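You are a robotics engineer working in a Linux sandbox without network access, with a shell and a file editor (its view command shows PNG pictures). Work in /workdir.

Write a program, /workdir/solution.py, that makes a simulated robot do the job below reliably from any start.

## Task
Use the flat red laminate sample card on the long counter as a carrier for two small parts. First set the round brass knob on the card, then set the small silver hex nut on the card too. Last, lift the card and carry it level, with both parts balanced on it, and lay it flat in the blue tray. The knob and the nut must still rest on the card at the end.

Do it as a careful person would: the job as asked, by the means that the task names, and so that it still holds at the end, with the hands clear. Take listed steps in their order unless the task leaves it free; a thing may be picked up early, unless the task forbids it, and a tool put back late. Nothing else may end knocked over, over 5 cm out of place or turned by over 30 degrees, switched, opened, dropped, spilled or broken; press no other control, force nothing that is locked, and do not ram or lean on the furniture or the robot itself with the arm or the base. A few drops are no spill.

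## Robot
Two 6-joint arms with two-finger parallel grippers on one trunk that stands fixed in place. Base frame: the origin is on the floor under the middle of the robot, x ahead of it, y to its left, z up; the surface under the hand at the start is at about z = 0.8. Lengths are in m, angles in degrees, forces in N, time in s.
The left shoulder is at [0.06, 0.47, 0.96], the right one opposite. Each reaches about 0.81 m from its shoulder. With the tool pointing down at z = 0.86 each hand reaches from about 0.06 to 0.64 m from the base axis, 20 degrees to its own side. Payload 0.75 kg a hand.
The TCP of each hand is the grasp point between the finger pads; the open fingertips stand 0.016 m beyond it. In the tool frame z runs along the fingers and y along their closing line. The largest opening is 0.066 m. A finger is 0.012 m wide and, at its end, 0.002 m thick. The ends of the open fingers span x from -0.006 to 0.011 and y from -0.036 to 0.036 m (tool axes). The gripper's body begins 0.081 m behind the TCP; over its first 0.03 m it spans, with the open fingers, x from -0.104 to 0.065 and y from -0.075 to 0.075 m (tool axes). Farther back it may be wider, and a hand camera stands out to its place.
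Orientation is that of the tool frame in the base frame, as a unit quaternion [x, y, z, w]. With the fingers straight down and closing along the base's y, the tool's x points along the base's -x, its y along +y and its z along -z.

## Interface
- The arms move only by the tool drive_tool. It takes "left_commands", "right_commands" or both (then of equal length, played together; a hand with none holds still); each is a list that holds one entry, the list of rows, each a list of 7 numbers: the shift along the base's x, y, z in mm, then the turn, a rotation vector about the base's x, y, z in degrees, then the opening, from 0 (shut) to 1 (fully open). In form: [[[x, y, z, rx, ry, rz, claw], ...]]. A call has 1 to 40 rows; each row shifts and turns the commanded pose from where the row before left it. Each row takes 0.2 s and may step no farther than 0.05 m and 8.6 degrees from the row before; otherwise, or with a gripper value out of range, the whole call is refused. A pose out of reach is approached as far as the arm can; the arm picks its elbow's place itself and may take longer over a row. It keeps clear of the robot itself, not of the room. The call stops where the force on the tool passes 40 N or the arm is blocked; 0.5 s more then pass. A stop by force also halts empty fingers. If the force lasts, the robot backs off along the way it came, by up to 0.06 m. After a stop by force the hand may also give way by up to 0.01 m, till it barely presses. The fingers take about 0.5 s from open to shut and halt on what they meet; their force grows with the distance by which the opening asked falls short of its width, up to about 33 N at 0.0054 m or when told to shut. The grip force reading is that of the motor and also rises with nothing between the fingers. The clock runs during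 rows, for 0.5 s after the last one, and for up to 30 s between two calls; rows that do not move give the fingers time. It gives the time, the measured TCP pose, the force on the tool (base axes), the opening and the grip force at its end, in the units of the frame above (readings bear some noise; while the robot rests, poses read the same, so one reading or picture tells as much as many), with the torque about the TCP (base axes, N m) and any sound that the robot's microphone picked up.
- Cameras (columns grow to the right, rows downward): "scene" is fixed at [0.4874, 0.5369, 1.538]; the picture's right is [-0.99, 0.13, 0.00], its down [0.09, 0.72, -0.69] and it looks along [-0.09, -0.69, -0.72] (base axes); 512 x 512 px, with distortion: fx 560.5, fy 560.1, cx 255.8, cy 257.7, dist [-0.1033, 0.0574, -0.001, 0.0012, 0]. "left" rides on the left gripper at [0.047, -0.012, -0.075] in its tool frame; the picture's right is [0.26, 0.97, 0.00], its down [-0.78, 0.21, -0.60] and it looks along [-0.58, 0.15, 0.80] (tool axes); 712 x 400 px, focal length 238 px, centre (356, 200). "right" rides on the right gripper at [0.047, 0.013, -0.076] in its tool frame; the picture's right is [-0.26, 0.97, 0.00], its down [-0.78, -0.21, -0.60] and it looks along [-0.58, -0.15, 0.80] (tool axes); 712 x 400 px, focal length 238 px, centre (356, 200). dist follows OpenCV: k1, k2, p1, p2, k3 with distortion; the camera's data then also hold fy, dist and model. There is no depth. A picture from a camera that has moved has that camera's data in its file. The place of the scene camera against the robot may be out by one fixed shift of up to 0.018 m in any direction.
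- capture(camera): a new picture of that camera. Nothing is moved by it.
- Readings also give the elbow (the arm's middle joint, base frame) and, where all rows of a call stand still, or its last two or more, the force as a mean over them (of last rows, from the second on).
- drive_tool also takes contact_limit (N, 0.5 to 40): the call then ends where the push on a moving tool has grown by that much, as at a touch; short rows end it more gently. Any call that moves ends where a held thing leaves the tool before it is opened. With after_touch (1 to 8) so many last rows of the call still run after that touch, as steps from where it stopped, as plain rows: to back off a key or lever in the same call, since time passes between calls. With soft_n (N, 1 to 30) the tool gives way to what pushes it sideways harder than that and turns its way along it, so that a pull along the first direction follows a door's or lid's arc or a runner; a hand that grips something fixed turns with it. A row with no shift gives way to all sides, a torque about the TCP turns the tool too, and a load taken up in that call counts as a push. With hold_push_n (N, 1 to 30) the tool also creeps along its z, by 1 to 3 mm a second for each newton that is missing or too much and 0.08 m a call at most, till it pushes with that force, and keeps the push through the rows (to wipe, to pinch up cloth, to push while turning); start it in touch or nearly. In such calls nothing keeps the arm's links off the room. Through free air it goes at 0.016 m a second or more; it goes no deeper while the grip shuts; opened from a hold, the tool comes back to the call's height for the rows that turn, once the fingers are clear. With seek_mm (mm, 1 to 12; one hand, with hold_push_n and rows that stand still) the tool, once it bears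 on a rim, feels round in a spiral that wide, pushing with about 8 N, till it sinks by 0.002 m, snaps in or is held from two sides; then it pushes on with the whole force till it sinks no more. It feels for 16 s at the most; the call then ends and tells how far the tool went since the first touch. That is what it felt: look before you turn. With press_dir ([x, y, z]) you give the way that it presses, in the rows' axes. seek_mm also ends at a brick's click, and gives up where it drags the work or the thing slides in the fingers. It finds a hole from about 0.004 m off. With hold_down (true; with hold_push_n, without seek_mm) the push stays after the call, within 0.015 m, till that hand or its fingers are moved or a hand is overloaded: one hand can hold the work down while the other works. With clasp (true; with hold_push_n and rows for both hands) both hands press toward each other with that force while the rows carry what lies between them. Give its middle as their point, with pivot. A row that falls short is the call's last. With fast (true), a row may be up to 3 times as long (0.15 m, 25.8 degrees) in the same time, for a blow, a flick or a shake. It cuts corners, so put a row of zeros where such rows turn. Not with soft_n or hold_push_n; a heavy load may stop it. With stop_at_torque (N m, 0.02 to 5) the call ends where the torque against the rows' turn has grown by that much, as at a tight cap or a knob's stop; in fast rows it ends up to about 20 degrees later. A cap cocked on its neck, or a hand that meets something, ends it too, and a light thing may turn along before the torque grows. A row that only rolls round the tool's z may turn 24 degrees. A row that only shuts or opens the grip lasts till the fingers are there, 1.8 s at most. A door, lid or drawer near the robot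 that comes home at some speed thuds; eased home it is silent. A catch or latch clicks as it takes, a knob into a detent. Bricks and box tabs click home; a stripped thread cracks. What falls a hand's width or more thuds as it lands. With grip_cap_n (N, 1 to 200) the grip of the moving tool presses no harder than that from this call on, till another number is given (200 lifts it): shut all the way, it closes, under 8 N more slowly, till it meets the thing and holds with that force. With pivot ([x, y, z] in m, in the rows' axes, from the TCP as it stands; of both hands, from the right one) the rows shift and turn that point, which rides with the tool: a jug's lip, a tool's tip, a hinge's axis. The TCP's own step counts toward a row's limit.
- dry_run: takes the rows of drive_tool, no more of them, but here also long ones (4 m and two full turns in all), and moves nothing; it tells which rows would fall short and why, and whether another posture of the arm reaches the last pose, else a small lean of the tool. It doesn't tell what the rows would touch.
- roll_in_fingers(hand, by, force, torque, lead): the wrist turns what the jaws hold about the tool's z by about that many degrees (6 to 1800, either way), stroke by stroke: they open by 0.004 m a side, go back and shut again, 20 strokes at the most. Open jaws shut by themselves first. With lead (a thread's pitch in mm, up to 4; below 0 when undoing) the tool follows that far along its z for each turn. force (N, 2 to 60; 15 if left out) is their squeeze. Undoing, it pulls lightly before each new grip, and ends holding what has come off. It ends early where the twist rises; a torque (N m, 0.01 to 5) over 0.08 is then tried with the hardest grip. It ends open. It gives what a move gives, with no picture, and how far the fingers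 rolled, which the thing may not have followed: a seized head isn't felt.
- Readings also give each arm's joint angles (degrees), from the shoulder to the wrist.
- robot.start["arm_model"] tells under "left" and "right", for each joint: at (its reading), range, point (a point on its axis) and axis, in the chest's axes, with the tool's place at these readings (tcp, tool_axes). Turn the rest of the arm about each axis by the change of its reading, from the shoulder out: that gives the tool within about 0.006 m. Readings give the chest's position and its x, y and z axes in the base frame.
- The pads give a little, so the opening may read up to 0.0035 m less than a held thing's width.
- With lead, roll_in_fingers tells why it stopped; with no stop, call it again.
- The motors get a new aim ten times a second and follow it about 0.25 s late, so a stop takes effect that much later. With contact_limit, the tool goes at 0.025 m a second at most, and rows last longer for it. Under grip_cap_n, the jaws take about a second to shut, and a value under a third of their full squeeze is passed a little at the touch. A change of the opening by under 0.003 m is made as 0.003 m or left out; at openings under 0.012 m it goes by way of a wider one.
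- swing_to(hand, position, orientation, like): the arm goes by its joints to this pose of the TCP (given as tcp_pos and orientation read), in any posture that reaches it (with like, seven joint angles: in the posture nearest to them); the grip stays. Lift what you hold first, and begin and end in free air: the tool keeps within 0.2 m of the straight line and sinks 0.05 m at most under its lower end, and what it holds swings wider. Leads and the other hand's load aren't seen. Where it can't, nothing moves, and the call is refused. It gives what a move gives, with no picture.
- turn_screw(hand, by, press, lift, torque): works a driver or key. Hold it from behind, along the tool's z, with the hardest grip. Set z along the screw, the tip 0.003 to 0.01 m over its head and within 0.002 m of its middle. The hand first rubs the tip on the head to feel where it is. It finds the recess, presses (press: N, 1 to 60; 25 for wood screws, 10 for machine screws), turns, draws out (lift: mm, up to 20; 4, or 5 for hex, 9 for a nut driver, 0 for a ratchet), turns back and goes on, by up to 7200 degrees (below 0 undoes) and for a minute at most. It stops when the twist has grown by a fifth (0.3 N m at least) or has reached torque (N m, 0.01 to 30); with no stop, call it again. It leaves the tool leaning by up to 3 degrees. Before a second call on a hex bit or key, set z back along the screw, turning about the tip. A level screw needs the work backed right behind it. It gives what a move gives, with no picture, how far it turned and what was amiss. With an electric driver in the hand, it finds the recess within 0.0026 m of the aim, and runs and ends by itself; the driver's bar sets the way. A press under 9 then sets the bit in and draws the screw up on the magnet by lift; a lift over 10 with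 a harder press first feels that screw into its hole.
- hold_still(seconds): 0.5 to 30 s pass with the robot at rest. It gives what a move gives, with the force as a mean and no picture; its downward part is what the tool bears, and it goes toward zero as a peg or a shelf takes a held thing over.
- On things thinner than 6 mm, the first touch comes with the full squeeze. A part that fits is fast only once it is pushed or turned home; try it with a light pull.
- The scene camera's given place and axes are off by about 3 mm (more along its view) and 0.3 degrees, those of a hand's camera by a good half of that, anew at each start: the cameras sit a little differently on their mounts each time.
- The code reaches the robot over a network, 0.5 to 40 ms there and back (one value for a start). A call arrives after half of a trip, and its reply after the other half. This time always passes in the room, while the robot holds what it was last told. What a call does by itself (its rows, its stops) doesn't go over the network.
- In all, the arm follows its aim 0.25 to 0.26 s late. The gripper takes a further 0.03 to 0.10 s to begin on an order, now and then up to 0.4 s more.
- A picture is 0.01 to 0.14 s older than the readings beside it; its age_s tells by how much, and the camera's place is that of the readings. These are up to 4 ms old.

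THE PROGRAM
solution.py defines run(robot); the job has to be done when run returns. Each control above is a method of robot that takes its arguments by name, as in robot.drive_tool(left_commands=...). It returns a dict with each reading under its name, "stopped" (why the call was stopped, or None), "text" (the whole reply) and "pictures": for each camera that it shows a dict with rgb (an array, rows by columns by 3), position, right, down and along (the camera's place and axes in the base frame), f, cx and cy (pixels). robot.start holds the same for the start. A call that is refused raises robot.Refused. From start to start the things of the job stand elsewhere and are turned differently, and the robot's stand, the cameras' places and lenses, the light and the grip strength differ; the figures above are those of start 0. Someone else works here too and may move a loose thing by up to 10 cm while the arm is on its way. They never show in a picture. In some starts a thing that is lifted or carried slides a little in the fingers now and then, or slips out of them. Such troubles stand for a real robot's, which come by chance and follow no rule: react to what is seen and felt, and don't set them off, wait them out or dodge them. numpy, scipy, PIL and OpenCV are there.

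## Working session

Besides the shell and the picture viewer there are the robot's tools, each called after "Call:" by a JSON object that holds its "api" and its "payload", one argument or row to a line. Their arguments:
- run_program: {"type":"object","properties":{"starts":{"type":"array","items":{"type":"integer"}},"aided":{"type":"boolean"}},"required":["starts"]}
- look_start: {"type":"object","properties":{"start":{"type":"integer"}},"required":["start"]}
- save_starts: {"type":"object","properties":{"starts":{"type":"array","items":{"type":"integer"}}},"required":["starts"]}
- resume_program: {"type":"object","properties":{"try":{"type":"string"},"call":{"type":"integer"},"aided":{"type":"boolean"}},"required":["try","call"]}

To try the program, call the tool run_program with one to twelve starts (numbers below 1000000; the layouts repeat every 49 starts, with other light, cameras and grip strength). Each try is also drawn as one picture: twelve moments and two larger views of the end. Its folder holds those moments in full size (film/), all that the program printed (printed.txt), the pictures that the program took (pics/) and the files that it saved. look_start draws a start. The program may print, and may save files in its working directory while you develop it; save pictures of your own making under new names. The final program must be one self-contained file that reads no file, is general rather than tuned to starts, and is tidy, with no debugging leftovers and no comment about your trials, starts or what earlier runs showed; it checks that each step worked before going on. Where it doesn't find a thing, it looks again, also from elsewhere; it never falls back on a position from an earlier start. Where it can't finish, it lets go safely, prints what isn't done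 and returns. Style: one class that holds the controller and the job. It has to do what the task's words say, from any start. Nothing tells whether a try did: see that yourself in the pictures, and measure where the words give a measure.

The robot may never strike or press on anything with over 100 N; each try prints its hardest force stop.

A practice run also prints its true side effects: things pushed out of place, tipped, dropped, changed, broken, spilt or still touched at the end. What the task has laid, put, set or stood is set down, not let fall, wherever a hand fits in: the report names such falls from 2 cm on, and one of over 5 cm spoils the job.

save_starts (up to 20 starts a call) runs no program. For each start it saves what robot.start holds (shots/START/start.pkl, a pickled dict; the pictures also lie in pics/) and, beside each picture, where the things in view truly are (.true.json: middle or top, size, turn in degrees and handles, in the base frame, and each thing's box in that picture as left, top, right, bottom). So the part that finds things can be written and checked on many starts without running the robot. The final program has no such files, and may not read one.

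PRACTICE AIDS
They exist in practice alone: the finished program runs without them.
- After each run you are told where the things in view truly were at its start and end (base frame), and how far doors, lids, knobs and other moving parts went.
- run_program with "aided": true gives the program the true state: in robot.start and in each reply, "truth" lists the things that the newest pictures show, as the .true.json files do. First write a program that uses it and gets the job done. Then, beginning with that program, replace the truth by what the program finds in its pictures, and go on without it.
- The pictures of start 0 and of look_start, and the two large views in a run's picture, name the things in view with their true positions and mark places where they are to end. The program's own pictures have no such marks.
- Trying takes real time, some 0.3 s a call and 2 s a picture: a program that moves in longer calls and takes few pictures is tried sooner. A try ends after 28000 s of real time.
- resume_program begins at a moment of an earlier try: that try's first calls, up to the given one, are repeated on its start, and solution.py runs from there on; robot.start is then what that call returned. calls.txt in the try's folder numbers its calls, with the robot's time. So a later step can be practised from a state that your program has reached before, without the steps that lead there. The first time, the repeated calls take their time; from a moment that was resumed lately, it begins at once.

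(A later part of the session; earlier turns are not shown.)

Call:
{"api": "run_program", "payload": {
  "starts": [3],
  "aided": true
}}

```text
start 3: the program ran to its end; ended at 245 s after 167 calls; force stops 0; side effects: none; picture: runs/007_start3/film.png
truly, at the start (base frame, m): cabinet knob middle [0.344, 0.071, 0.813], turned 65.0 degrees; laminate sample middle [0.436, -0.139, 0.803], turned -152.0 degrees; hex nut middle [0.499, -0.016, 0.803], turned 100.0 degrees; parts tray middle [0.452, -0.408, 0.82], turned 128.0 degrees; disc sander switch middle [0.376, 0.33, 0.871], slid to -0.0 (shut 0.0, open 0.012); disc sander middle [0.373, 0.336, 0.856], turned -58.0 degrees
truly, at the end (base frame, m): cabinet knob middle [0.432, -0.429, 0.823], turned 77.0 degrees; laminate sample middle [0.448, -0.422, 0.807], turned -164.0 degrees; hex nut middle [0.474, -0.417, 0.813], turned 80.0 degrees; parts tray middle [0.454, -0.411, 0.82], turned 128.0 degrees; disc sander switch middle [0.376, 0.33, 0.871], slid to -0.0 (shut 0.0, open 0.012); disc sander middle [0.373, 0.336, 0.856], turned -58.0 degrees
truly, parts that move: disc sander switch slides from 0 (shut) to 12 (open) mm: -0 at the start, -0 to -0 on the way, -0 at the end
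 card[ 441. -251.  855.]y-157t0
  150 t220 r go [ 449.2 -301.9  853. ][19.9  5. ] e[0.7 0.3 0.8][0.3 0.1] F[15.6  8.7 -3.6] w54.0 card[ 443. -307.  854.]y-159t0
  151 t222 r go [ 452.4 -358.9  853. ][17.5  5. ] e[-1.1  0.4  0. ][-0.2  0.3] F[15.9  6.  -5.2] w54.0 card[ 444. -364.  853.]y-162t0
  152 t224 r go [ 455.5 -415.9  853. ][15.  5.] e[ 1.1 -0.4  0.3][-0.1 -0.2] F[14.5  3.8 -6. ] w54.0 card[ 448. -421.  854.]y-165t0
  153 see s tray ok=True [ 455.3 -416.1] y128 b0.800 s1.67 c0.88 x0.0 err[ 3.3 -8.1] 
  154 t226 r go [ 455.3 -416.1  818. ][15.  5.] e[-0.8 -1.1 -2.3][-0.1 -0.1] F[4.5 0.9 7.2] w54.0 card[ 446. -422.  816.]y-165t0
  155 t227 r go [ 455.3 -416.1  813. ][15.  5.] e[-0.1  0.4  0.3][0.5 0.1] F[2.2 0.  4.8] w54.0 card[ 446. -420.  814.]y-164t0
  156 t228 r tc [ 455.3 -416.1  811. ][15.  5.] e[-0.9  0.4 -0.5][ 0.5 -0.3] F[ 3.6 -0.9  5.8] w54.0 card[ 445. -420.  811.]y-164t0
  157 t229 r tc [ 455.3 -416.1  809. ][15.  5.] e[-1.   0.3 -0.4][ 0.5 -0.1] F[4.5 0.1 5.4] w54.0 card[ 445. -420.  809.]y-164t0
  158 t230 r tc [ 455.3 -416.1  807. ][15.  5.] e[-1.3  0.5 -0. ][ 0.4 -0.3] F[ 1.6 -1.   6.5] w54.0 card[ 445. -420.  807.]y-164t0
  159 t230 r tc [ 455.3 -416.1  805. ][15.  5.] e[-1.   0.4  1.6][ 0.5 -0. ] F[ 4.1  0.6 10.2] w54.0 card[ 445. -420.  807.]y-164t0
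  160 t231 r tc [ 455.3 -416.1  803. ][15.  5.] e[-0.2  0.4  3.5][0.3 0.1] F[-16.   -1.5   6.7] w54.0 card[ 446. -420.  807.]y-164t0
  TOUCH 2.5 card[ 446. -420.  807.]y-164t0 knob[ 430. -427.  823.]y77t0 nut[ 472. -416.  814.]y80t0
  162 t237 r go [ 455.3 -416.1  836.5][15.  5.] e[-0.1  0.9  2.2][0.5 0.1] F[ -3.    0.6 -11.4] w64.3 
  163 t239 r go [ 458.6 -415.2  941.1][15.  5.] e[ 1.  -1.5  1.2][-0.4  0.2] F[ -1.4  -0.2 -10.3] w64.3 
  after card[ 448. -422.  807.]y-164t0 knob[ 432. -429.  823.]y77t0 nut[ 474. -417.  813.]y80t0
  164 t240 r go [ 464.3 -414.9  904.7][15.  5.] e[-0.9 -0.9 -0.3][-0.4 -0.2] F[ 3.3 -0.8  6.3] w64.3 
  165 see r card ok=True [ 463.  -414.4] y15 b0.804 s1.44 c0.86 x0.9 err[15.   7.6] z[-0.1  0.2 -0.6  2.5 -3.3  1.7]
  165 see r knob ok=True [ 446.7 -422.4] y1 b0.810 s1.33 c0.57 x0.1 err[14.7  6.6] z[-0.1  0.2 -0.7  2.4 -3.1  1.8]
  165 see r nut ok=True [ 488.1 -410.3] y-11 b0.810 s1.19 c1.00 x0.0 err[14.1  6.7] z[-0.1  0.2 -0.7  2.4 -3.1  1.7]
  166 t241 r go [ 465.4 -414.6  940.4][15.  5.] e[1.8 1.2 0.3][ 0.2 -0.4] F[-0.7  0.9 -9.9] w64.3 
  167 t245 r go [ 120. -220. 1020.][70.  0.] e[-0.8  0.9 -0.1][-0.1 -0.2] F[ -1.8 -10.7  -7.9] w64.3 
Done.
calls 167
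```

```bash
cd /workdir && wc -l sol.py dev.py && cat sol.py
```

```text
  926 sol.py
   43 dev.py
  969 total
"""Set a brass knob and a hex nut on the red card, then carry the card level into the blue tray.

Lengths are in metres and angles in radians. A hand pose is [x, y, z, heading, tilt]: x, y is the
place of the pads, z the height of the fingertips, and the fingers lean by tilt toward heading.
The closing line is always level, so a thing set down with the tilt it was taken with lies flat.
"""
from types import SimpleNamespace as Record

import cv2
import numpy as np
from scipy.linalg import block_diag
from scipy.ndimage import map_coordinates
from scipy.spatial.transform import Rotation

DEG = np.pi / 180
UP = np.array([0, 0, 1.0, 0, 0])
COUNTER = 0.8
TRAY_FLOOR = 0.004
SIDES = {"left": 1, "right": -1}
PARTS = ("knob", "nut")

# half: half sizes of the footprint; corners: of that footprint (4 is a rectangle);
# layers: (scale, height) of the outline that the cameras see; cell: step of the search grid.
SHAPES = {
    "card": Record(half=(0.0425, 0.0275), corners=4, height=0.006, cell=0.002, tolerance=0.7,
                   layers=((1, 0), (1, 0.006)), turns=np.arange(0, 180, 5) * DEG,
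                   symmetry=np.pi, fit=1e3, opening=0.066, grip_height=0, grip_width=(0.049, 0.058)),
    "knob": Record(half=(0.016, 0.016), corners=36, height=0.026, cell=0.0015, tolerance=1.5,
                   layers=((1, 0), (1, 0.0055), (0.8, 0.0085)), turns=[0],
                   symmetry=np.pi, fit=0, opening=0.04, grip_height=0.012, grip_width=(0.008, 0.019)),
    "nut": Record(half=(0.0092, 0.0092), corners=6, height=0.007, cell=0.001, tolerance=0.9,
                  layers=((1, 0.007),), turns=np.arange(0, 60, 10) * DEG,
                  symmetry=np.pi / 3, fit=10, opening=0.034, grip_height=0, grip_width=(0.011, 0.02)),
    "tray": Record(half=(0.13, 0.08), corners=4, height=0.04, cell=0.004, tolerance=1.5,
                   layers=((1, 0), (1, 0.04)), turns=np.arange(0, 180, 4) * DEG),
}
SLOTS = {"knob": 0.016, "nut": 0.028}
WEIGHTS = {"card": 4, "knob": 6, "nut": 1}

# The hand, in tool axes. FINGER is the outline of one finger, with y counted from its pad.
FULL_OPENING = 0.066
PAD = np.array([0.0045, 0, 0.0125])
TIP = np.array([0.0085, 0, 0.016])
FINGER = np.array([[0.0148, 0.0162, -0.0154], [0.0085, 0.0024, 0.0163], [0.0085, 0, 0.0163],
                   [-0.001, 0, 0.0163], [-0.0191, 0.005, -0.0334]])
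FINGER_BACK = np.array([[8.5, 2, 16], [-1, 2, 16], [10, 5, 8], [-4, 4, 8], [12, 9, 0], [-7, 6, 0],
                        [15, 16, -15], [-12, 10, -15], [18, 24, -33], [-19, 16, -33],
                        [22, 30, -55], [-25, 30, -55]]) / 1000
BODY = np.array([[x, y, -0.081] for x in (-0.104, -0.05, 0, 0.065) for y in (-0.075, 0, 0.075)])
UPPER_ARM, FOREARM, WRIST = 0.306, 0.3, 0.2
EASY_REACH, FULL_REACH = 0.54, 0.59
TILTS = np.arange(0, 46, 5) * DEG
HEADINGS = np.arange(0, 360, 15) * DEG

# The joints: how far their zeros may be off, and how far they trail their command.
ZERO_SPREAD = np.array([1.2, 0.9, 0.9, 3.0, 2.5, 1.5]) * DEG
PLAY = np.array([0.1, 0.25, 0.25, 0.5, 0.5, 0.4]) * DEG
FRICTION = np.array([0.13, 0.5, 0.5, 0.1, 0.2, 0.15]) * DEG
FRICTION_PER_LEVER = np.array([0, 1.4, 0, 0, 0, 0]) * DEG
SAG_PER_LEVER = np.array([0, -2.5, -0.5, 0, 0, 0]) * DEG

TRAVEL, FAR_LOOK, NEAR_LOOK = 0.17, 0.1, 0.035
SWEEP = [("left", 0.42, 0.05), ("left", 0.58, 0.12), ("left", 0.42, 0.22), ("right", 0.56, -0.08),
         ("right", 0.38, -0.1), ("right", 0.45, -0.3)]
EDGE_SAMPLES = 120
ROUNDS = 16


class CardCarrier:
    """Finds the things, controls the two arms and does the job. A step that fails raises
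    RuntimeError; the job then looks at everything again and goes on from what it sees."""

    def __init__(self, robot):
        self.robot = robot
        self.reading = robot.start
        self.arms = {hand: self.build_arm(hand) for hand in SIDES}
        self.colours = {camera: self.counter_colour(picture)
                        for camera, picture in robot.start["pictures"].items()}
        self.things = {}
        self.scene_shift = np.zeros(2)
        self.plain_end = 0
        self.delivered = False

    # ---------------------------------------------------------------- kinematics

    def build_arm(self, hand):
        start = self.robot.start
        model, picture = start["arm_model"][hand], start["pictures"][hand]
        chest = np.array(start["chest position"])
        joints = [i for i, axis in enumerate(model["axis"]) if any(axis)]
        axes = np.array(model["axis"])[joints]
        points = np.array(model["point"])[joints] + chest
        position, turn = self.tool_reading(hand)
        camera = self.camera_model(picture)
        arm = Record(
            hand=hand, axes=axes / np.linalg.norm(axes, axis=1, keepdims=True), points=points,
            shoulder=points[1], home=np.radians(model["at"])[joints],
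            limits=np.radians(model["range"])[joints].T, tcp=model["tcp"] + chest,
            tool=Rotation.from_matrix(np.transpose(model["tool_axes"])).as_matrix(),
            lens_position=(camera.position - position) @ turn, lens_axes=turn.T @ camera.axes,
            lens_shift=None, zeros=np.zeros(6), spread=np.diag(ZERO_SPREAD ** 2),
            command=(position, turn), way=np.ones(6), trail=np.zeros((2, 6)),
            opening=FULL_OPENING, held=None, parked=False)
        arm.joints = self.inverse(arm, position, turn, arm.home)
        arm.goal = self.hand_pose(arm)
        return arm

    def tool_reading(self, hand):
        return (np.array(self.reading[hand + "_tcp_pos"]),
                Rotation.from_quat(self.reading[hand + "_orientation"]).as_matrix())

    @staticmethod
    def forward(arm, joints):
        """The tool's position, axes and Jacobian at these joint angles."""
        turn, shift, axes, points = np.eye(3), np.zeros(3), [], []
        for axis, point, angle in zip(arm.axes, arm.points, joints - arm.home):
            axes.append(turn @ axis)
            points.append(turn @ point + shift)
            step = cv2.Rodrigues(axis * angle)[0]
            shift = shift + turn @ (point - step @ point)
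            turn = turn @ step
        position = turn @ arm.tcp + shift
        jacobian = np.hstack([np.cross(axes, position - points), axes]).T
        return position, turn @ arm.tool, jacobian

    def inverse(self, arm, position, turn, joints):
        for _ in range(80):
            here, axes, jacobian = self.forward(arm, joints)
            error = np.r_[position - here, Rotation.from_matrix(turn @ axes.T).as_rotvec()]
            if np.abs(error).max() < 2e-5:
                return joints
            step = np.linalg.solve(jacobian.T @ jacobian + 1e-6 * np.eye(6), jacobian.T @ error)
            joints = np.clip(joints + step / max(1, np.abs(step).max() / 0.3), *arm.limits)
        raise RuntimeError(f"the {arm.hand} arm cannot take the pose")

    @staticmethod
    def tool_frame(pose):
        """The TCP and the tool's axes for a hand pose or an array of them."""
        angles = np.stack([pose[..., 3], np.pi - pose[..., 4]], -1)
        turn = Rotation.from_euler("ZY", angles).as_matrix()
        inset = np.concatenate([(turn @ PAD)[..., :2], (turn @ TIP)[..., 2:]], -1)
        return pose[..., :3] - inset, turn

    def hand_pose(self, arm):
        """Where the hand truly is, as far as the readings and the learnt joint zeros tell."""
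        position, turn, _ = self.forward(arm, arm.joints + arm.zeros)
        heading = self.heading(arm, np.arctan2(-turn[0, 1], turn[1, 1]))
        return np.r_[(position + turn @ PAD)[:2], (position + turn @ TIP)[2], heading,
                     np.arcsin(-turn[2, 0])]

    def heading(self, arm, angle):
        """The same direction, counted so that the wrist never has to turn the long way round."""
        ahead = -SIDES[arm.hand] * np.pi / 4
        return ahead + self.wrapped(angle - ahead)

    def backed(self, pose, distance):
        """The pose drawn back along the fingers, so that the hand's camera sees its spot."""
        return pose - np.r_[self.tool_frame(pose)[1] @ [0.12 * distance, 0, distance], 0, 0]

    @staticmethod
    def wrapped(angle, period=2 * np.pi):
        return (angle + period / 2) % period - period / 2

    # ---------------------------------------------------------------- motion

    def lag(self, arm, joints):
        """How far the command has to lead the joints, for the way that each of them is going."""
        lever = np.abs(self.forward(arm, joints)[2][2])
        return (arm.way * (FRICTION + FRICTION_PER_LEVER * lever) + SAG_PER_LEVER * lever
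                + np.where(arm.way > 0, *arm.trail))

    def send(self, arm, steps, openings=()):
        """Plays the steps, updates the arm's joints and returns why it was stopped, if it was."""
        openings = np.r_[openings, [arm.opening] * (len(steps) - len(openings))]
        rows = np.c_[steps, np.clip(openings / FULL_OPENING, 0, 1)].tolist()
        before = arm.joints
        for first in range(0, len(rows), 40):
            self.reading = self.robot.drive_tool(**{arm.hand + "_commands": [rows[first:first + 40]]})
            if self.reading["stopped"]:
                break
        seed = np.radians(np.delete(self.reading[arm.hand + "_joint angles"], 2))
        arm.joints = self.inverse(arm, *self.tool_reading(arm.hand), seed)
        arm.spread += np.diag(PLAY ** 2 * min(1, np.abs(arm.joints - before).max() / (30 * DEG)))
        if self.reading["stopped"]:
            arm.command = self.tool_reading(arm.hand)
            arm.goal = self.hand_pose(arm)
        return self.reading["stopped"]

    def waypoints(self, arm, pose, pace):
        """Joint readings along a straight path of the wrist, kept within the arm's reach."""
        change = pose - arm.goal
        count = int(max(np.linalg.norm(change[:3]) / pace, np.abs(change[3:]).max() / (4 * pace)))
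        shares = np.linspace(0, 1, count + 2)[:, None]
        positions, turns = self.tool_frame(arm.goal + shares * change)
        wrists = positions - WRIST * turns[..., 2] - arm.shoulder
        wrists = wrists[0] + shares * (wrists[-1] - wrists[0])
        room = np.sqrt(FULL_REACH ** 2 - wrists[:, 2:] ** 2)
        wrists[:, :2] *= np.minimum(1, room / np.linalg.norm(wrists[:, :2], axis=1, keepdims=True))
        joints, path = arm.joints + arm.zeros, []
        for wrist, turn in zip(wrists[1:], turns[1:]):
            joints = self.inverse(arm, arm.shoulder + wrist + WRIST * turn[:, 2], turn, joints)
            path.append(joints - arm.zeros)
        return path

    def move(self, arm, pose, pace=0.03, free=True):
        """Moves by about pace a row. In free air, the error at the end corrects the next lead."""
        arm.parked = False
        for _ in range(3):
            steps, last = [], arm.joints
            for joints in self.waypoints(arm, pose, pace):
                going = np.abs(joints - last) > 0.04 * DEG
                arm.way = np.where(going, np.sign(joints - last), arm.way)
                last = np.where(going, joints, last)
                position, turn, _ = self.forward(arm, joints + self.lag(arm, joints))
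                shift = 1000 * (position - arm.command[0])
                spin = Rotation.from_matrix(turn @ arm.command[1].T).as_rotvec(degrees=True)
                count = 1 + int(max(np.linalg.norm(shift) / 45, np.linalg.norm(spin) / 8))
                steps += [np.r_[shift, spin] / count] * count
                arm.command = position, turn
            arm.goal = pose.copy()
            stopped = self.send(arm, steps + [np.zeros(6)])
            if arm.held and not self.holds(arm):
                raise RuntimeError(f"the {arm.held} slipped out of the fingers")
            if not stopped:
                if free:
                    error = np.clip(joints - arm.joints, -DEG, DEG)
                    arm.trail += error * (0.75 + 0.25 * np.array([arm.way, -arm.way]))
                return
            pace = min(pace, 0.01)
        raise RuntimeError(f"the {arm.hand} arm is blocked")

    def set_fingers(self, arm, *openings):
        """Leads the fingers through these openings, one a row, and gives them time to get there."""
        if openings != (arm.opening,):
            arm.opening = openings[-1]
            self.send(arm, np.zeros((len(openings) + 3, 6)), openings[:-1])

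    def holds(self, arm):
        low, high = SHAPES[arm.held].grip_width
        return low < self.reading[arm.hand + "_width"] < high

    def travel(self, arm, pose, distance):
        """Brings an empty hand, over everything on the counter, to that distance from the pose."""
        for other in self.arms.values():
            if other is not arm:
                self.park(other)
        target = self.backed(pose, distance)
        if np.linalg.norm(target[:2] - arm.goal[:2]) > 0.09:
            self.rise(arm)
            self.move(arm, self.backed(pose, max(distance, TRAVEL)))
        self.move(arm, target, 0.02)

    def rise(self, arm):
        missing = COUNTER + 0.14 - arm.goal[2]
        if missing > 0.01:
            self.move(arm, self.backed(arm.goal, missing / np.cos(arm.goal[4])), 0.02)

    def park(self, arm):
        if not arm.parked:
            side = SIDES[arm.hand]
            self.rise(arm)
            self.move(arm, np.array([0.12, 0.22 * side, COUNTER + 0.22, -70 * DEG * side, 0]))
            arm.parked = True

    def touch_down(self, arm, pose):
        """Lowers the hand in short steps till it is held up; returns how far above the pose."""
        self.move(arm, pose + 0.014 * UP, 0.008)
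        self.move(arm, pose + 0.009 * UP, 0.004)
        for height in np.arange(0.007, -0.018, -0.002):
            self.move(arm, pose + height * UP, 0.004, free=False)
            reached = self.hand_pose(arm)[2] - pose[2]
            if reached - height > 0.003:
                arm.goal[2] = pose[2] + reached
                return reached
        raise RuntimeError("nothing bears the hand where the surface should be")

    # ---------------------------------------------------------------- pictures

    @staticmethod
    def camera_model(picture):
        axes = np.transpose([picture["right"], picture["down"], picture["along"]])
        dist = picture.get("dist", np.zeros(5))
        return Record(position=np.array(picture["position"]),
                      axes=Rotation.from_matrix(axes).as_matrix(),
                      focal=np.array([picture["f"], picture.get("fy", picture["f"])]),
                      centre=np.array([picture["cx"], picture["cy"]]),
                      radial=[dist[4], dist[1], dist[0], 1])

    @staticmethod
    def project(view, points):
        local = (points - view.position) @ view.axes
        flat = local[..., :2] / np.maximum(local[..., 2:], 1e-3)
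        radius = np.minimum((flat ** 2).sum(-1, keepdims=True), 1)
        return flat * np.polyval(view.radial, radius) * view.focal + view.centre

    @staticmethod
    def sample(image, pixels):
        """The image's values at these pixels; zero outside it."""
< truncated lines 303-638 >
...hings["card"]
            self.travel(arm, np.r_[card.xy, card.base, heading, tilt], FAR_LOOK)
            view, moved = self.spot(arm, "card")
            if moved < 0.02:
                break
        card = self.things["card"]
        top = self.plane(np.linspace(-0.04, 0.04, 20), np.linspace(-0.025, 0.025, 12), 0)
        top = np.dstack([card.xy + self.turned(top, card.yaw), top[..., 2] + card.base + 0.006])
        red = self.sample(view.masks["card"], self.project(view, top)).mean(0)
        self.plain_end = card.yaw + (np.pi if red[:10].sum() > red[10:].sum() else 0)
        for name in PARTS:
            expected = self.inset(card, self.things[name].xy) > 0
            part = self.search(view, name, card.xy, 0.07, 0.1)
            if part.score > 0.6 and self.refine(view, part):
                self.things[name] = part
            elif expected:
                raise RuntimeError(f"the {name} is not to be seen on the card")

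    # ---------------------------------------------------------------- planning

    def on_card(self, name):
        """Whether the part rests wholly on the card."""
        return self.inset(self.things["card"], self.things[name].xy) > SHAPES[name].half[0] - 0.002

    def in_tray(self):
        card = self.things["card"]
        corners = card.xy + self.turned(self.footprint("card"), card.yaw)
        return self.inset(self.things["tray"], corners).min() > 0

    def grip_point(self, thing):
        """Where the pads go. The card is taken under the centre of mass of all that it bears."""
        xy = thing.xy
        if thing.name == "card":
            load = [name for name in PARTS if self.on_card(name)]
            along = sum(WEIGHTS[name] * self.local(thing, self.things[name].xy)[0] for name in load)
            along /= sum(WEIGHTS[name] for name in load + ["card"])
            xy = xy + self.turned(np.array([along, 0]), thing.yaw)
        return np.r_[xy, thing.base + SHAPES[thing.name].grip_height]

    def destinations(self, name):
        """Rows of x, y, z and cost: the places where the thing is to be set down."""
        card, tray = self.things["card"], self.things["tray"]
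        if name == "card":
            return np.array([[*tray.xy + self.turned(np.array([along, 0]), tray.yaw),
                              COUNTER + TRAY_FLOOR, 10 * abs(along)] for along in (0, -0.03, 0.03)])
        axis = self.turned(np.array([1, 0]), card.yaw)
        other = PARTS[name == "knob"]
        if self.on_card(other):
            side = -np.sign(axis @ (self.things[other].xy - card.xy))
        else:
            side = np.sign(np.cos(card.yaw - self.plain_end)) * (-1 if name == "knob" else 1)
        height = card.base + SHAPES["card"].height + SHAPES[name].grip_height
        return np.array([[*card.xy + side * SLOTS[name] * axis, height, 0]])

    def clearance(self, points, name):
        """The least distance from these points of the hand to anything but the named thing."""
        gap = np.full(points.shape[:-1], np.inf)
        for thing in self.things.values():
            if thing.name == name:
                continue
            inset = self.inset(thing, points[..., :2])
            beside = np.abs(inset - 0.003) - 0.003 if thing.name == "tray" else -inset
            above = points[..., 2] - thing.base - SHAPES[thing.name].height
            if thing.name != "tray":
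                above = np.where(above > -0.002, above + 0.012, above)
            gap = np.minimum(gap, np.maximum(beside, above))
        return gap.min(-1)

    def options(self, arm, name, places, headings, tilts, opening):
        """All hand poses at these places, tilt by tilt, and how awkward each of them is."""
        poses = np.array([[[*place[:3], self.heading(arm, heading), tilt]
                           for place in places for heading in headings] for tilt in tilts])
        position, turn = self.tool_frame(poses.reshape(-1, 5))
        wrist = position - WRIST * turn[..., 2] - arm.shoulder
        reach, bearing = np.linalg.norm(wrist, axis=1), np.arctan2(wrist[:, 1], wrist[:, 0])
        slope = np.arcsin(wrist[:, 2] / reach) - np.arccos(np.minimum(
            (reach ** 2 + FOREARM ** 2 - UPPER_ARM ** 2) / (2 * reach * FOREARM), 1))
        forearm = np.c_[np.cos(slope) * np.cos(bearing), np.cos(slope) * np.sin(bearing), np.sin(slope)]
        bend = np.arccos((forearm * turn[..., 2]).sum(1))
        twist = np.abs(poses[..., 3].ravel() - bearing)
        finger = FINGER_BACK + [0, opening / 2, 0]
        hand = np.vstack([finger, finger * [1, -1, 1], BODY])
        gap = self.clearance(position[:, None] + hand @ turn.transpose(0, 2, 1), name)
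        cost = ((np.maximum(reach - EASY_REACH, 0) / 0.04) ** 2
                + 0.4 * (poses[..., 4].ravel() / (30 * DEG)) ** 2 + 0.3 * (twist / (90 * DEG)) ** 2
                + (np.maximum(35 * DEG - bend, 0) / (12 * DEG)) ** 2
                + 3 * np.maximum(1 - gap / 0.012, 0) ** 2)
        cost[(reach > FULL_REACH) | (twist > 115 * DEG)] = np.inf
        return poses, cost.reshape(len(tilts), -1) + np.repeat([place[3] for place in places], len(headings))

    def plan(self, name, places, yaw=None, arms=None, tilts=TILTS):
        """The easiest way for one hand to take the thing and set it down with the same tilt."""
        thing, shape = self.things[name], SHAPES[name]
        best = Record(cost=np.inf)
        for arm in arms or self.arms.values():
            takes, take_cost = self.options(arm, name, [np.r_[self.grip_point(thing), 0]],
                                            thing.yaw + HEADINGS, tilts, shape.opening)
            take_cost += shape.fit * self.wrapped(HEADINGS, shape.symmetry) ** 2
            if not arm.parked:
                take_cost += 0.5 * np.abs(takes[..., 3:] - arm.goal[3:]).sum(-1)
            puts, put_cost = self.options(arm, name, places, HEADINGS if yaw is None
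                                          else [yaw, yaw + np.pi], tilts, shape.grip_width[1] + 0.008)
            cost = (take_cost[:, :, None] + put_cost[:, None]
                    + 0.1 * (takes[:, :, None, 3] - puts[:, None, :, 3]) ** 2)
            tilt, take, put = np.unravel_index(cost.argmin(), cost.shape)
            if cost.min() < min(best.cost, 50):
                best = Record(cost=cost.min(), name=name, arm=arm, take=takes[tilt, take],
                              put=puts[tilt, put])
        return best

    def remaining_cost(self, names):
        return sum(self.plan(name, self.destinations(name)).cost for name in names)

    def better_place(self, names):
        """A free place and yaw for the card from which the rest of the job is easier, if any."""
        card, now = self.things["card"], self.remaining_cost(names)
        if card.base > COUNTER and names != ["card"]:
            now = np.inf
        best, least = None, now - 2.5
        if least < 2.5:
            return None
        others = [thing for thing in self.things.values() if thing is not card]
        for xy in self.plane(np.arange(0.36, 0.5, 0.03), np.arange(-0.12, 0.13, 0.03), 0)[..., :2].reshape(-1, 2):
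            if max(self.inset(thing, xy) for thing in others) > -0.075:
                continue
            for yaw in HEADINGS[:12:2]:
                place = np.r_[xy, COUNTER, 0]
                cost = self.plan("card", [place], yaw).cost
                if cost < least:
                    self.things["card"] = Record(name="card", xy=xy, yaw=yaw, base=COUNTER)
                    cost += self.remaining_cost(names)
                    self.things["card"] = card
                if cost < least:
                    best, least = Record(place=place, yaw=yaw), cost
        return best

    # ---------------------------------------------------------------- handling

    def take(self, plan, replan):
        """Homes in on the thing, shuts the fingers on it and checks that they hold it."""
        arm, name, shape = plan.arm, plan.name, SHAPES[plan.name]
        distance = NEAR_LOOK if name == "card" else FAR_LOOK
        for _ in range(8):
            if distance:
                self.travel(arm, plan.take, distance)
                self.set_fingers(arm, shape.opening)
            elif shape.grip_height:
                self.move(arm, plan.take + 0.008 * UP, 0.008)
                self.move(arm, plan.take, 0.004)
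            else:
                self.touch_down(arm, plan.take)
            moved = self.spot(arm, name)[1]
            if not distance:
                miss = self.grip_point(self.things[name])[:2] - self.hand_pose(arm)[:2]
                if np.all(np.abs(self.turned(miss, -plan.take[3])) < [0.0035, 0.005]):
                    break
                self.move(arm, arm.goal + 0.02 * UP, 0.006)
            plan = replan()
            if plan.cost == np.inf:
                raise RuntimeError(f"the {name} is out of the {arm.hand} arm's reach")
            turn = np.abs(plan.take[3:] - arm.goal[3:]).max()
            near = distance <= NEAR_LOOK and turn < 8 * DEG and moved < 0.008
            distance = FAR_LOOK if moved > 0.03 else 0 if near else NEAR_LOOK
        else:
            raise RuntimeError(f"the fingers do not get around the {name}")
        self.set_fingers(arm, *np.arange(shape.opening, shape.grip_width[0], -0.004), 0)
        arm.held = name
        if not self.holds(arm):
            raise RuntimeError(f"the fingers missed the {name}")
        return plan

    def carry(self, arm, pose):
        """Carries the held thing to above the pose, just high enough to clear all on its way."""
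        shape = SHAPES[arm.held]
        way = np.linspace(arm.goal[:2], pose[:2], 40)
        height = max(pose[2] - shape.grip_height, COUNTER + 0.01)
        for thing in self.things.values():
            inset = self.inset(thing, way)
            near = np.abs(inset).min() if thing.name == "tray" else -inset.max()
            riding = arm.held == "card" and thing.name in PARTS and self.on_card(thing.name)
            if thing.name != arm.held and not riding and near < np.hypot(*shape.half) + 0.025:
                height = max(height, thing.base + SHAPES[thing.name].height)
        height += shape.grip_height + 0.013
        if abs(height - arm.goal[2]) > 0.003:
            self.move(arm, np.r_[arm.goal[:2], height, arm.goal[3:]], 0.005)
        target = np.r_[pose[:2], height, pose[3:]]
        legs = int(np.linalg.norm((target - arm.goal) * [1, 1, 1, 0.08, 0]) / 0.07) + 1
        for stop in np.linspace(arm.goal, target, legs + 1)[1:]:
            self.move(arm, stop, 0.012)

    def release(self, arm):
        """Opens the fingers a little and draws them up and away."""
        width = self.reading[arm.hand + "_width"]
        arm.held = None
        self.set_fingers(arm, *np.minimum(width + np.arange(-0.002, 0.014, 0.002), FULL_OPENING))
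        self.move(arm, arm.goal + 0.03 * UP, 0.005)
        self.rise(arm)

    def transfer(self, name, stage=None):
        """Takes the thing and sets it down where it belongs, or the card at a staging place."""
        def replan(**limits):
            if stage:
                return self.plan(name, [stage.place], stage.yaw, **limits)
            return self.plan(name, self.destinations(name), **limits)

        plan = replan()
        if plan.cost == np.inf:
            raise RuntimeError(f"no arm can move the {name}")
        arm = plan.arm
        self.inspect(arm, *(plan.take if name == "card" else plan.put)[3:])
        if self.to_do()[0] != name and not stage:
            return
        plan = replan()
        if plan.cost == np.inf or plan.arm is not arm:
            return
        plan = self.take(plan, lambda: replan(arms=[arm]))
        thing, pose = self.things[name], plan.put
        riders = [part for part in PARTS if name == "card" and self.on_card(part)]
        for _ in range(4):
            self.carry(arm, pose)
            if stage:
                break
            target = "tray" if name == "card" else "card"
            before = self.things[target].xy
            if name == "card" or not self.find(self.look(arm.hand), target):
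                self.find(self.look("scene"), target)
            poses, costs = self.options(arm, name, self.destinations(name), pose[3] + HEADINGS,
                                        [pose[4]], SHAPES[name].grip_width[1] + 0.008)
            costs = costs[0] + np.abs(poses[0] - pose) @ [20, 20, 0, 1, 0]
            if costs.min() == np.inf:
                raise RuntimeError(f"the {target} is out of the {arm.hand} arm's reach")
            pose = poses[0, costs.argmin()]
            if np.linalg.norm((pose - arm.goal)[[0, 1, 3]] * [1, 1, 0.1]) < 0.008:
                break
        self.touch_down(arm, pose)
        self.release(arm)
        for moved in [thing] + [self.things[part] for part in riders]:
            turn = pose[3] - plan.take[3]
            moved.xy = pose[:2] + self.turned(moved.xy - plan.take[:2], turn)
            moved.yaw, moved.base = moved.yaw + turn, moved.base + pose[2] - plan.take[2]
        self.delivered = name == "card" and not stage

    # ---------------------------------------------------------------- the job

    def to_do(self):
        """The things that still have to be moved, in their order."""
        return [name for name in PARTS if not self.on_card(name)] + ["card"]

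    def advance(self):
        """Does the next step; returns True once the whole job is seen to be done."""
        if self.delivered:
            arm = self.nearest_arm(self.things["card"].xy)
            self.inspect(arm, *arm.goal[3:])
            if self.to_do() == ["card"] and self.in_tray():
                return True
            self.delivered = False
        names = self.to_do()
        stage = self.better_place(names)
        self.transfer("card" if stage else names[0], stage)
        return False

    def let_go(self):
        """Sets down whatever a hand still holds and takes the hands up."""
        for arm in self.arms.values():
            if arm.held:
                if self.holds(arm):
                    height = self.support(arm.held, arm.goal[:2]) + SHAPES[arm.held].grip_height
                    self.touch_down(arm, np.r_[arm.goal[:2], height, arm.goal[3:]])
                self.release(arm)

    def work(self):
        done, lost = False, True
        for _ in range(ROUNDS):
            try:
                if lost:
                    self.let_go()
                    self.survey()
                    if not self.scene_shift.any():
                        self.align_scene()
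                done, lost = self.advance(), False
            except RuntimeError as trouble:
                print(f"Looking again: {trouble}.")
                lost = True
            if done:
                break
        self.let_go()
        for arm in self.arms.values():
            self.park(arm)
        print("Done." if done else "Not done.")


def run(robot):
    CardCarrier(robot).work()
```

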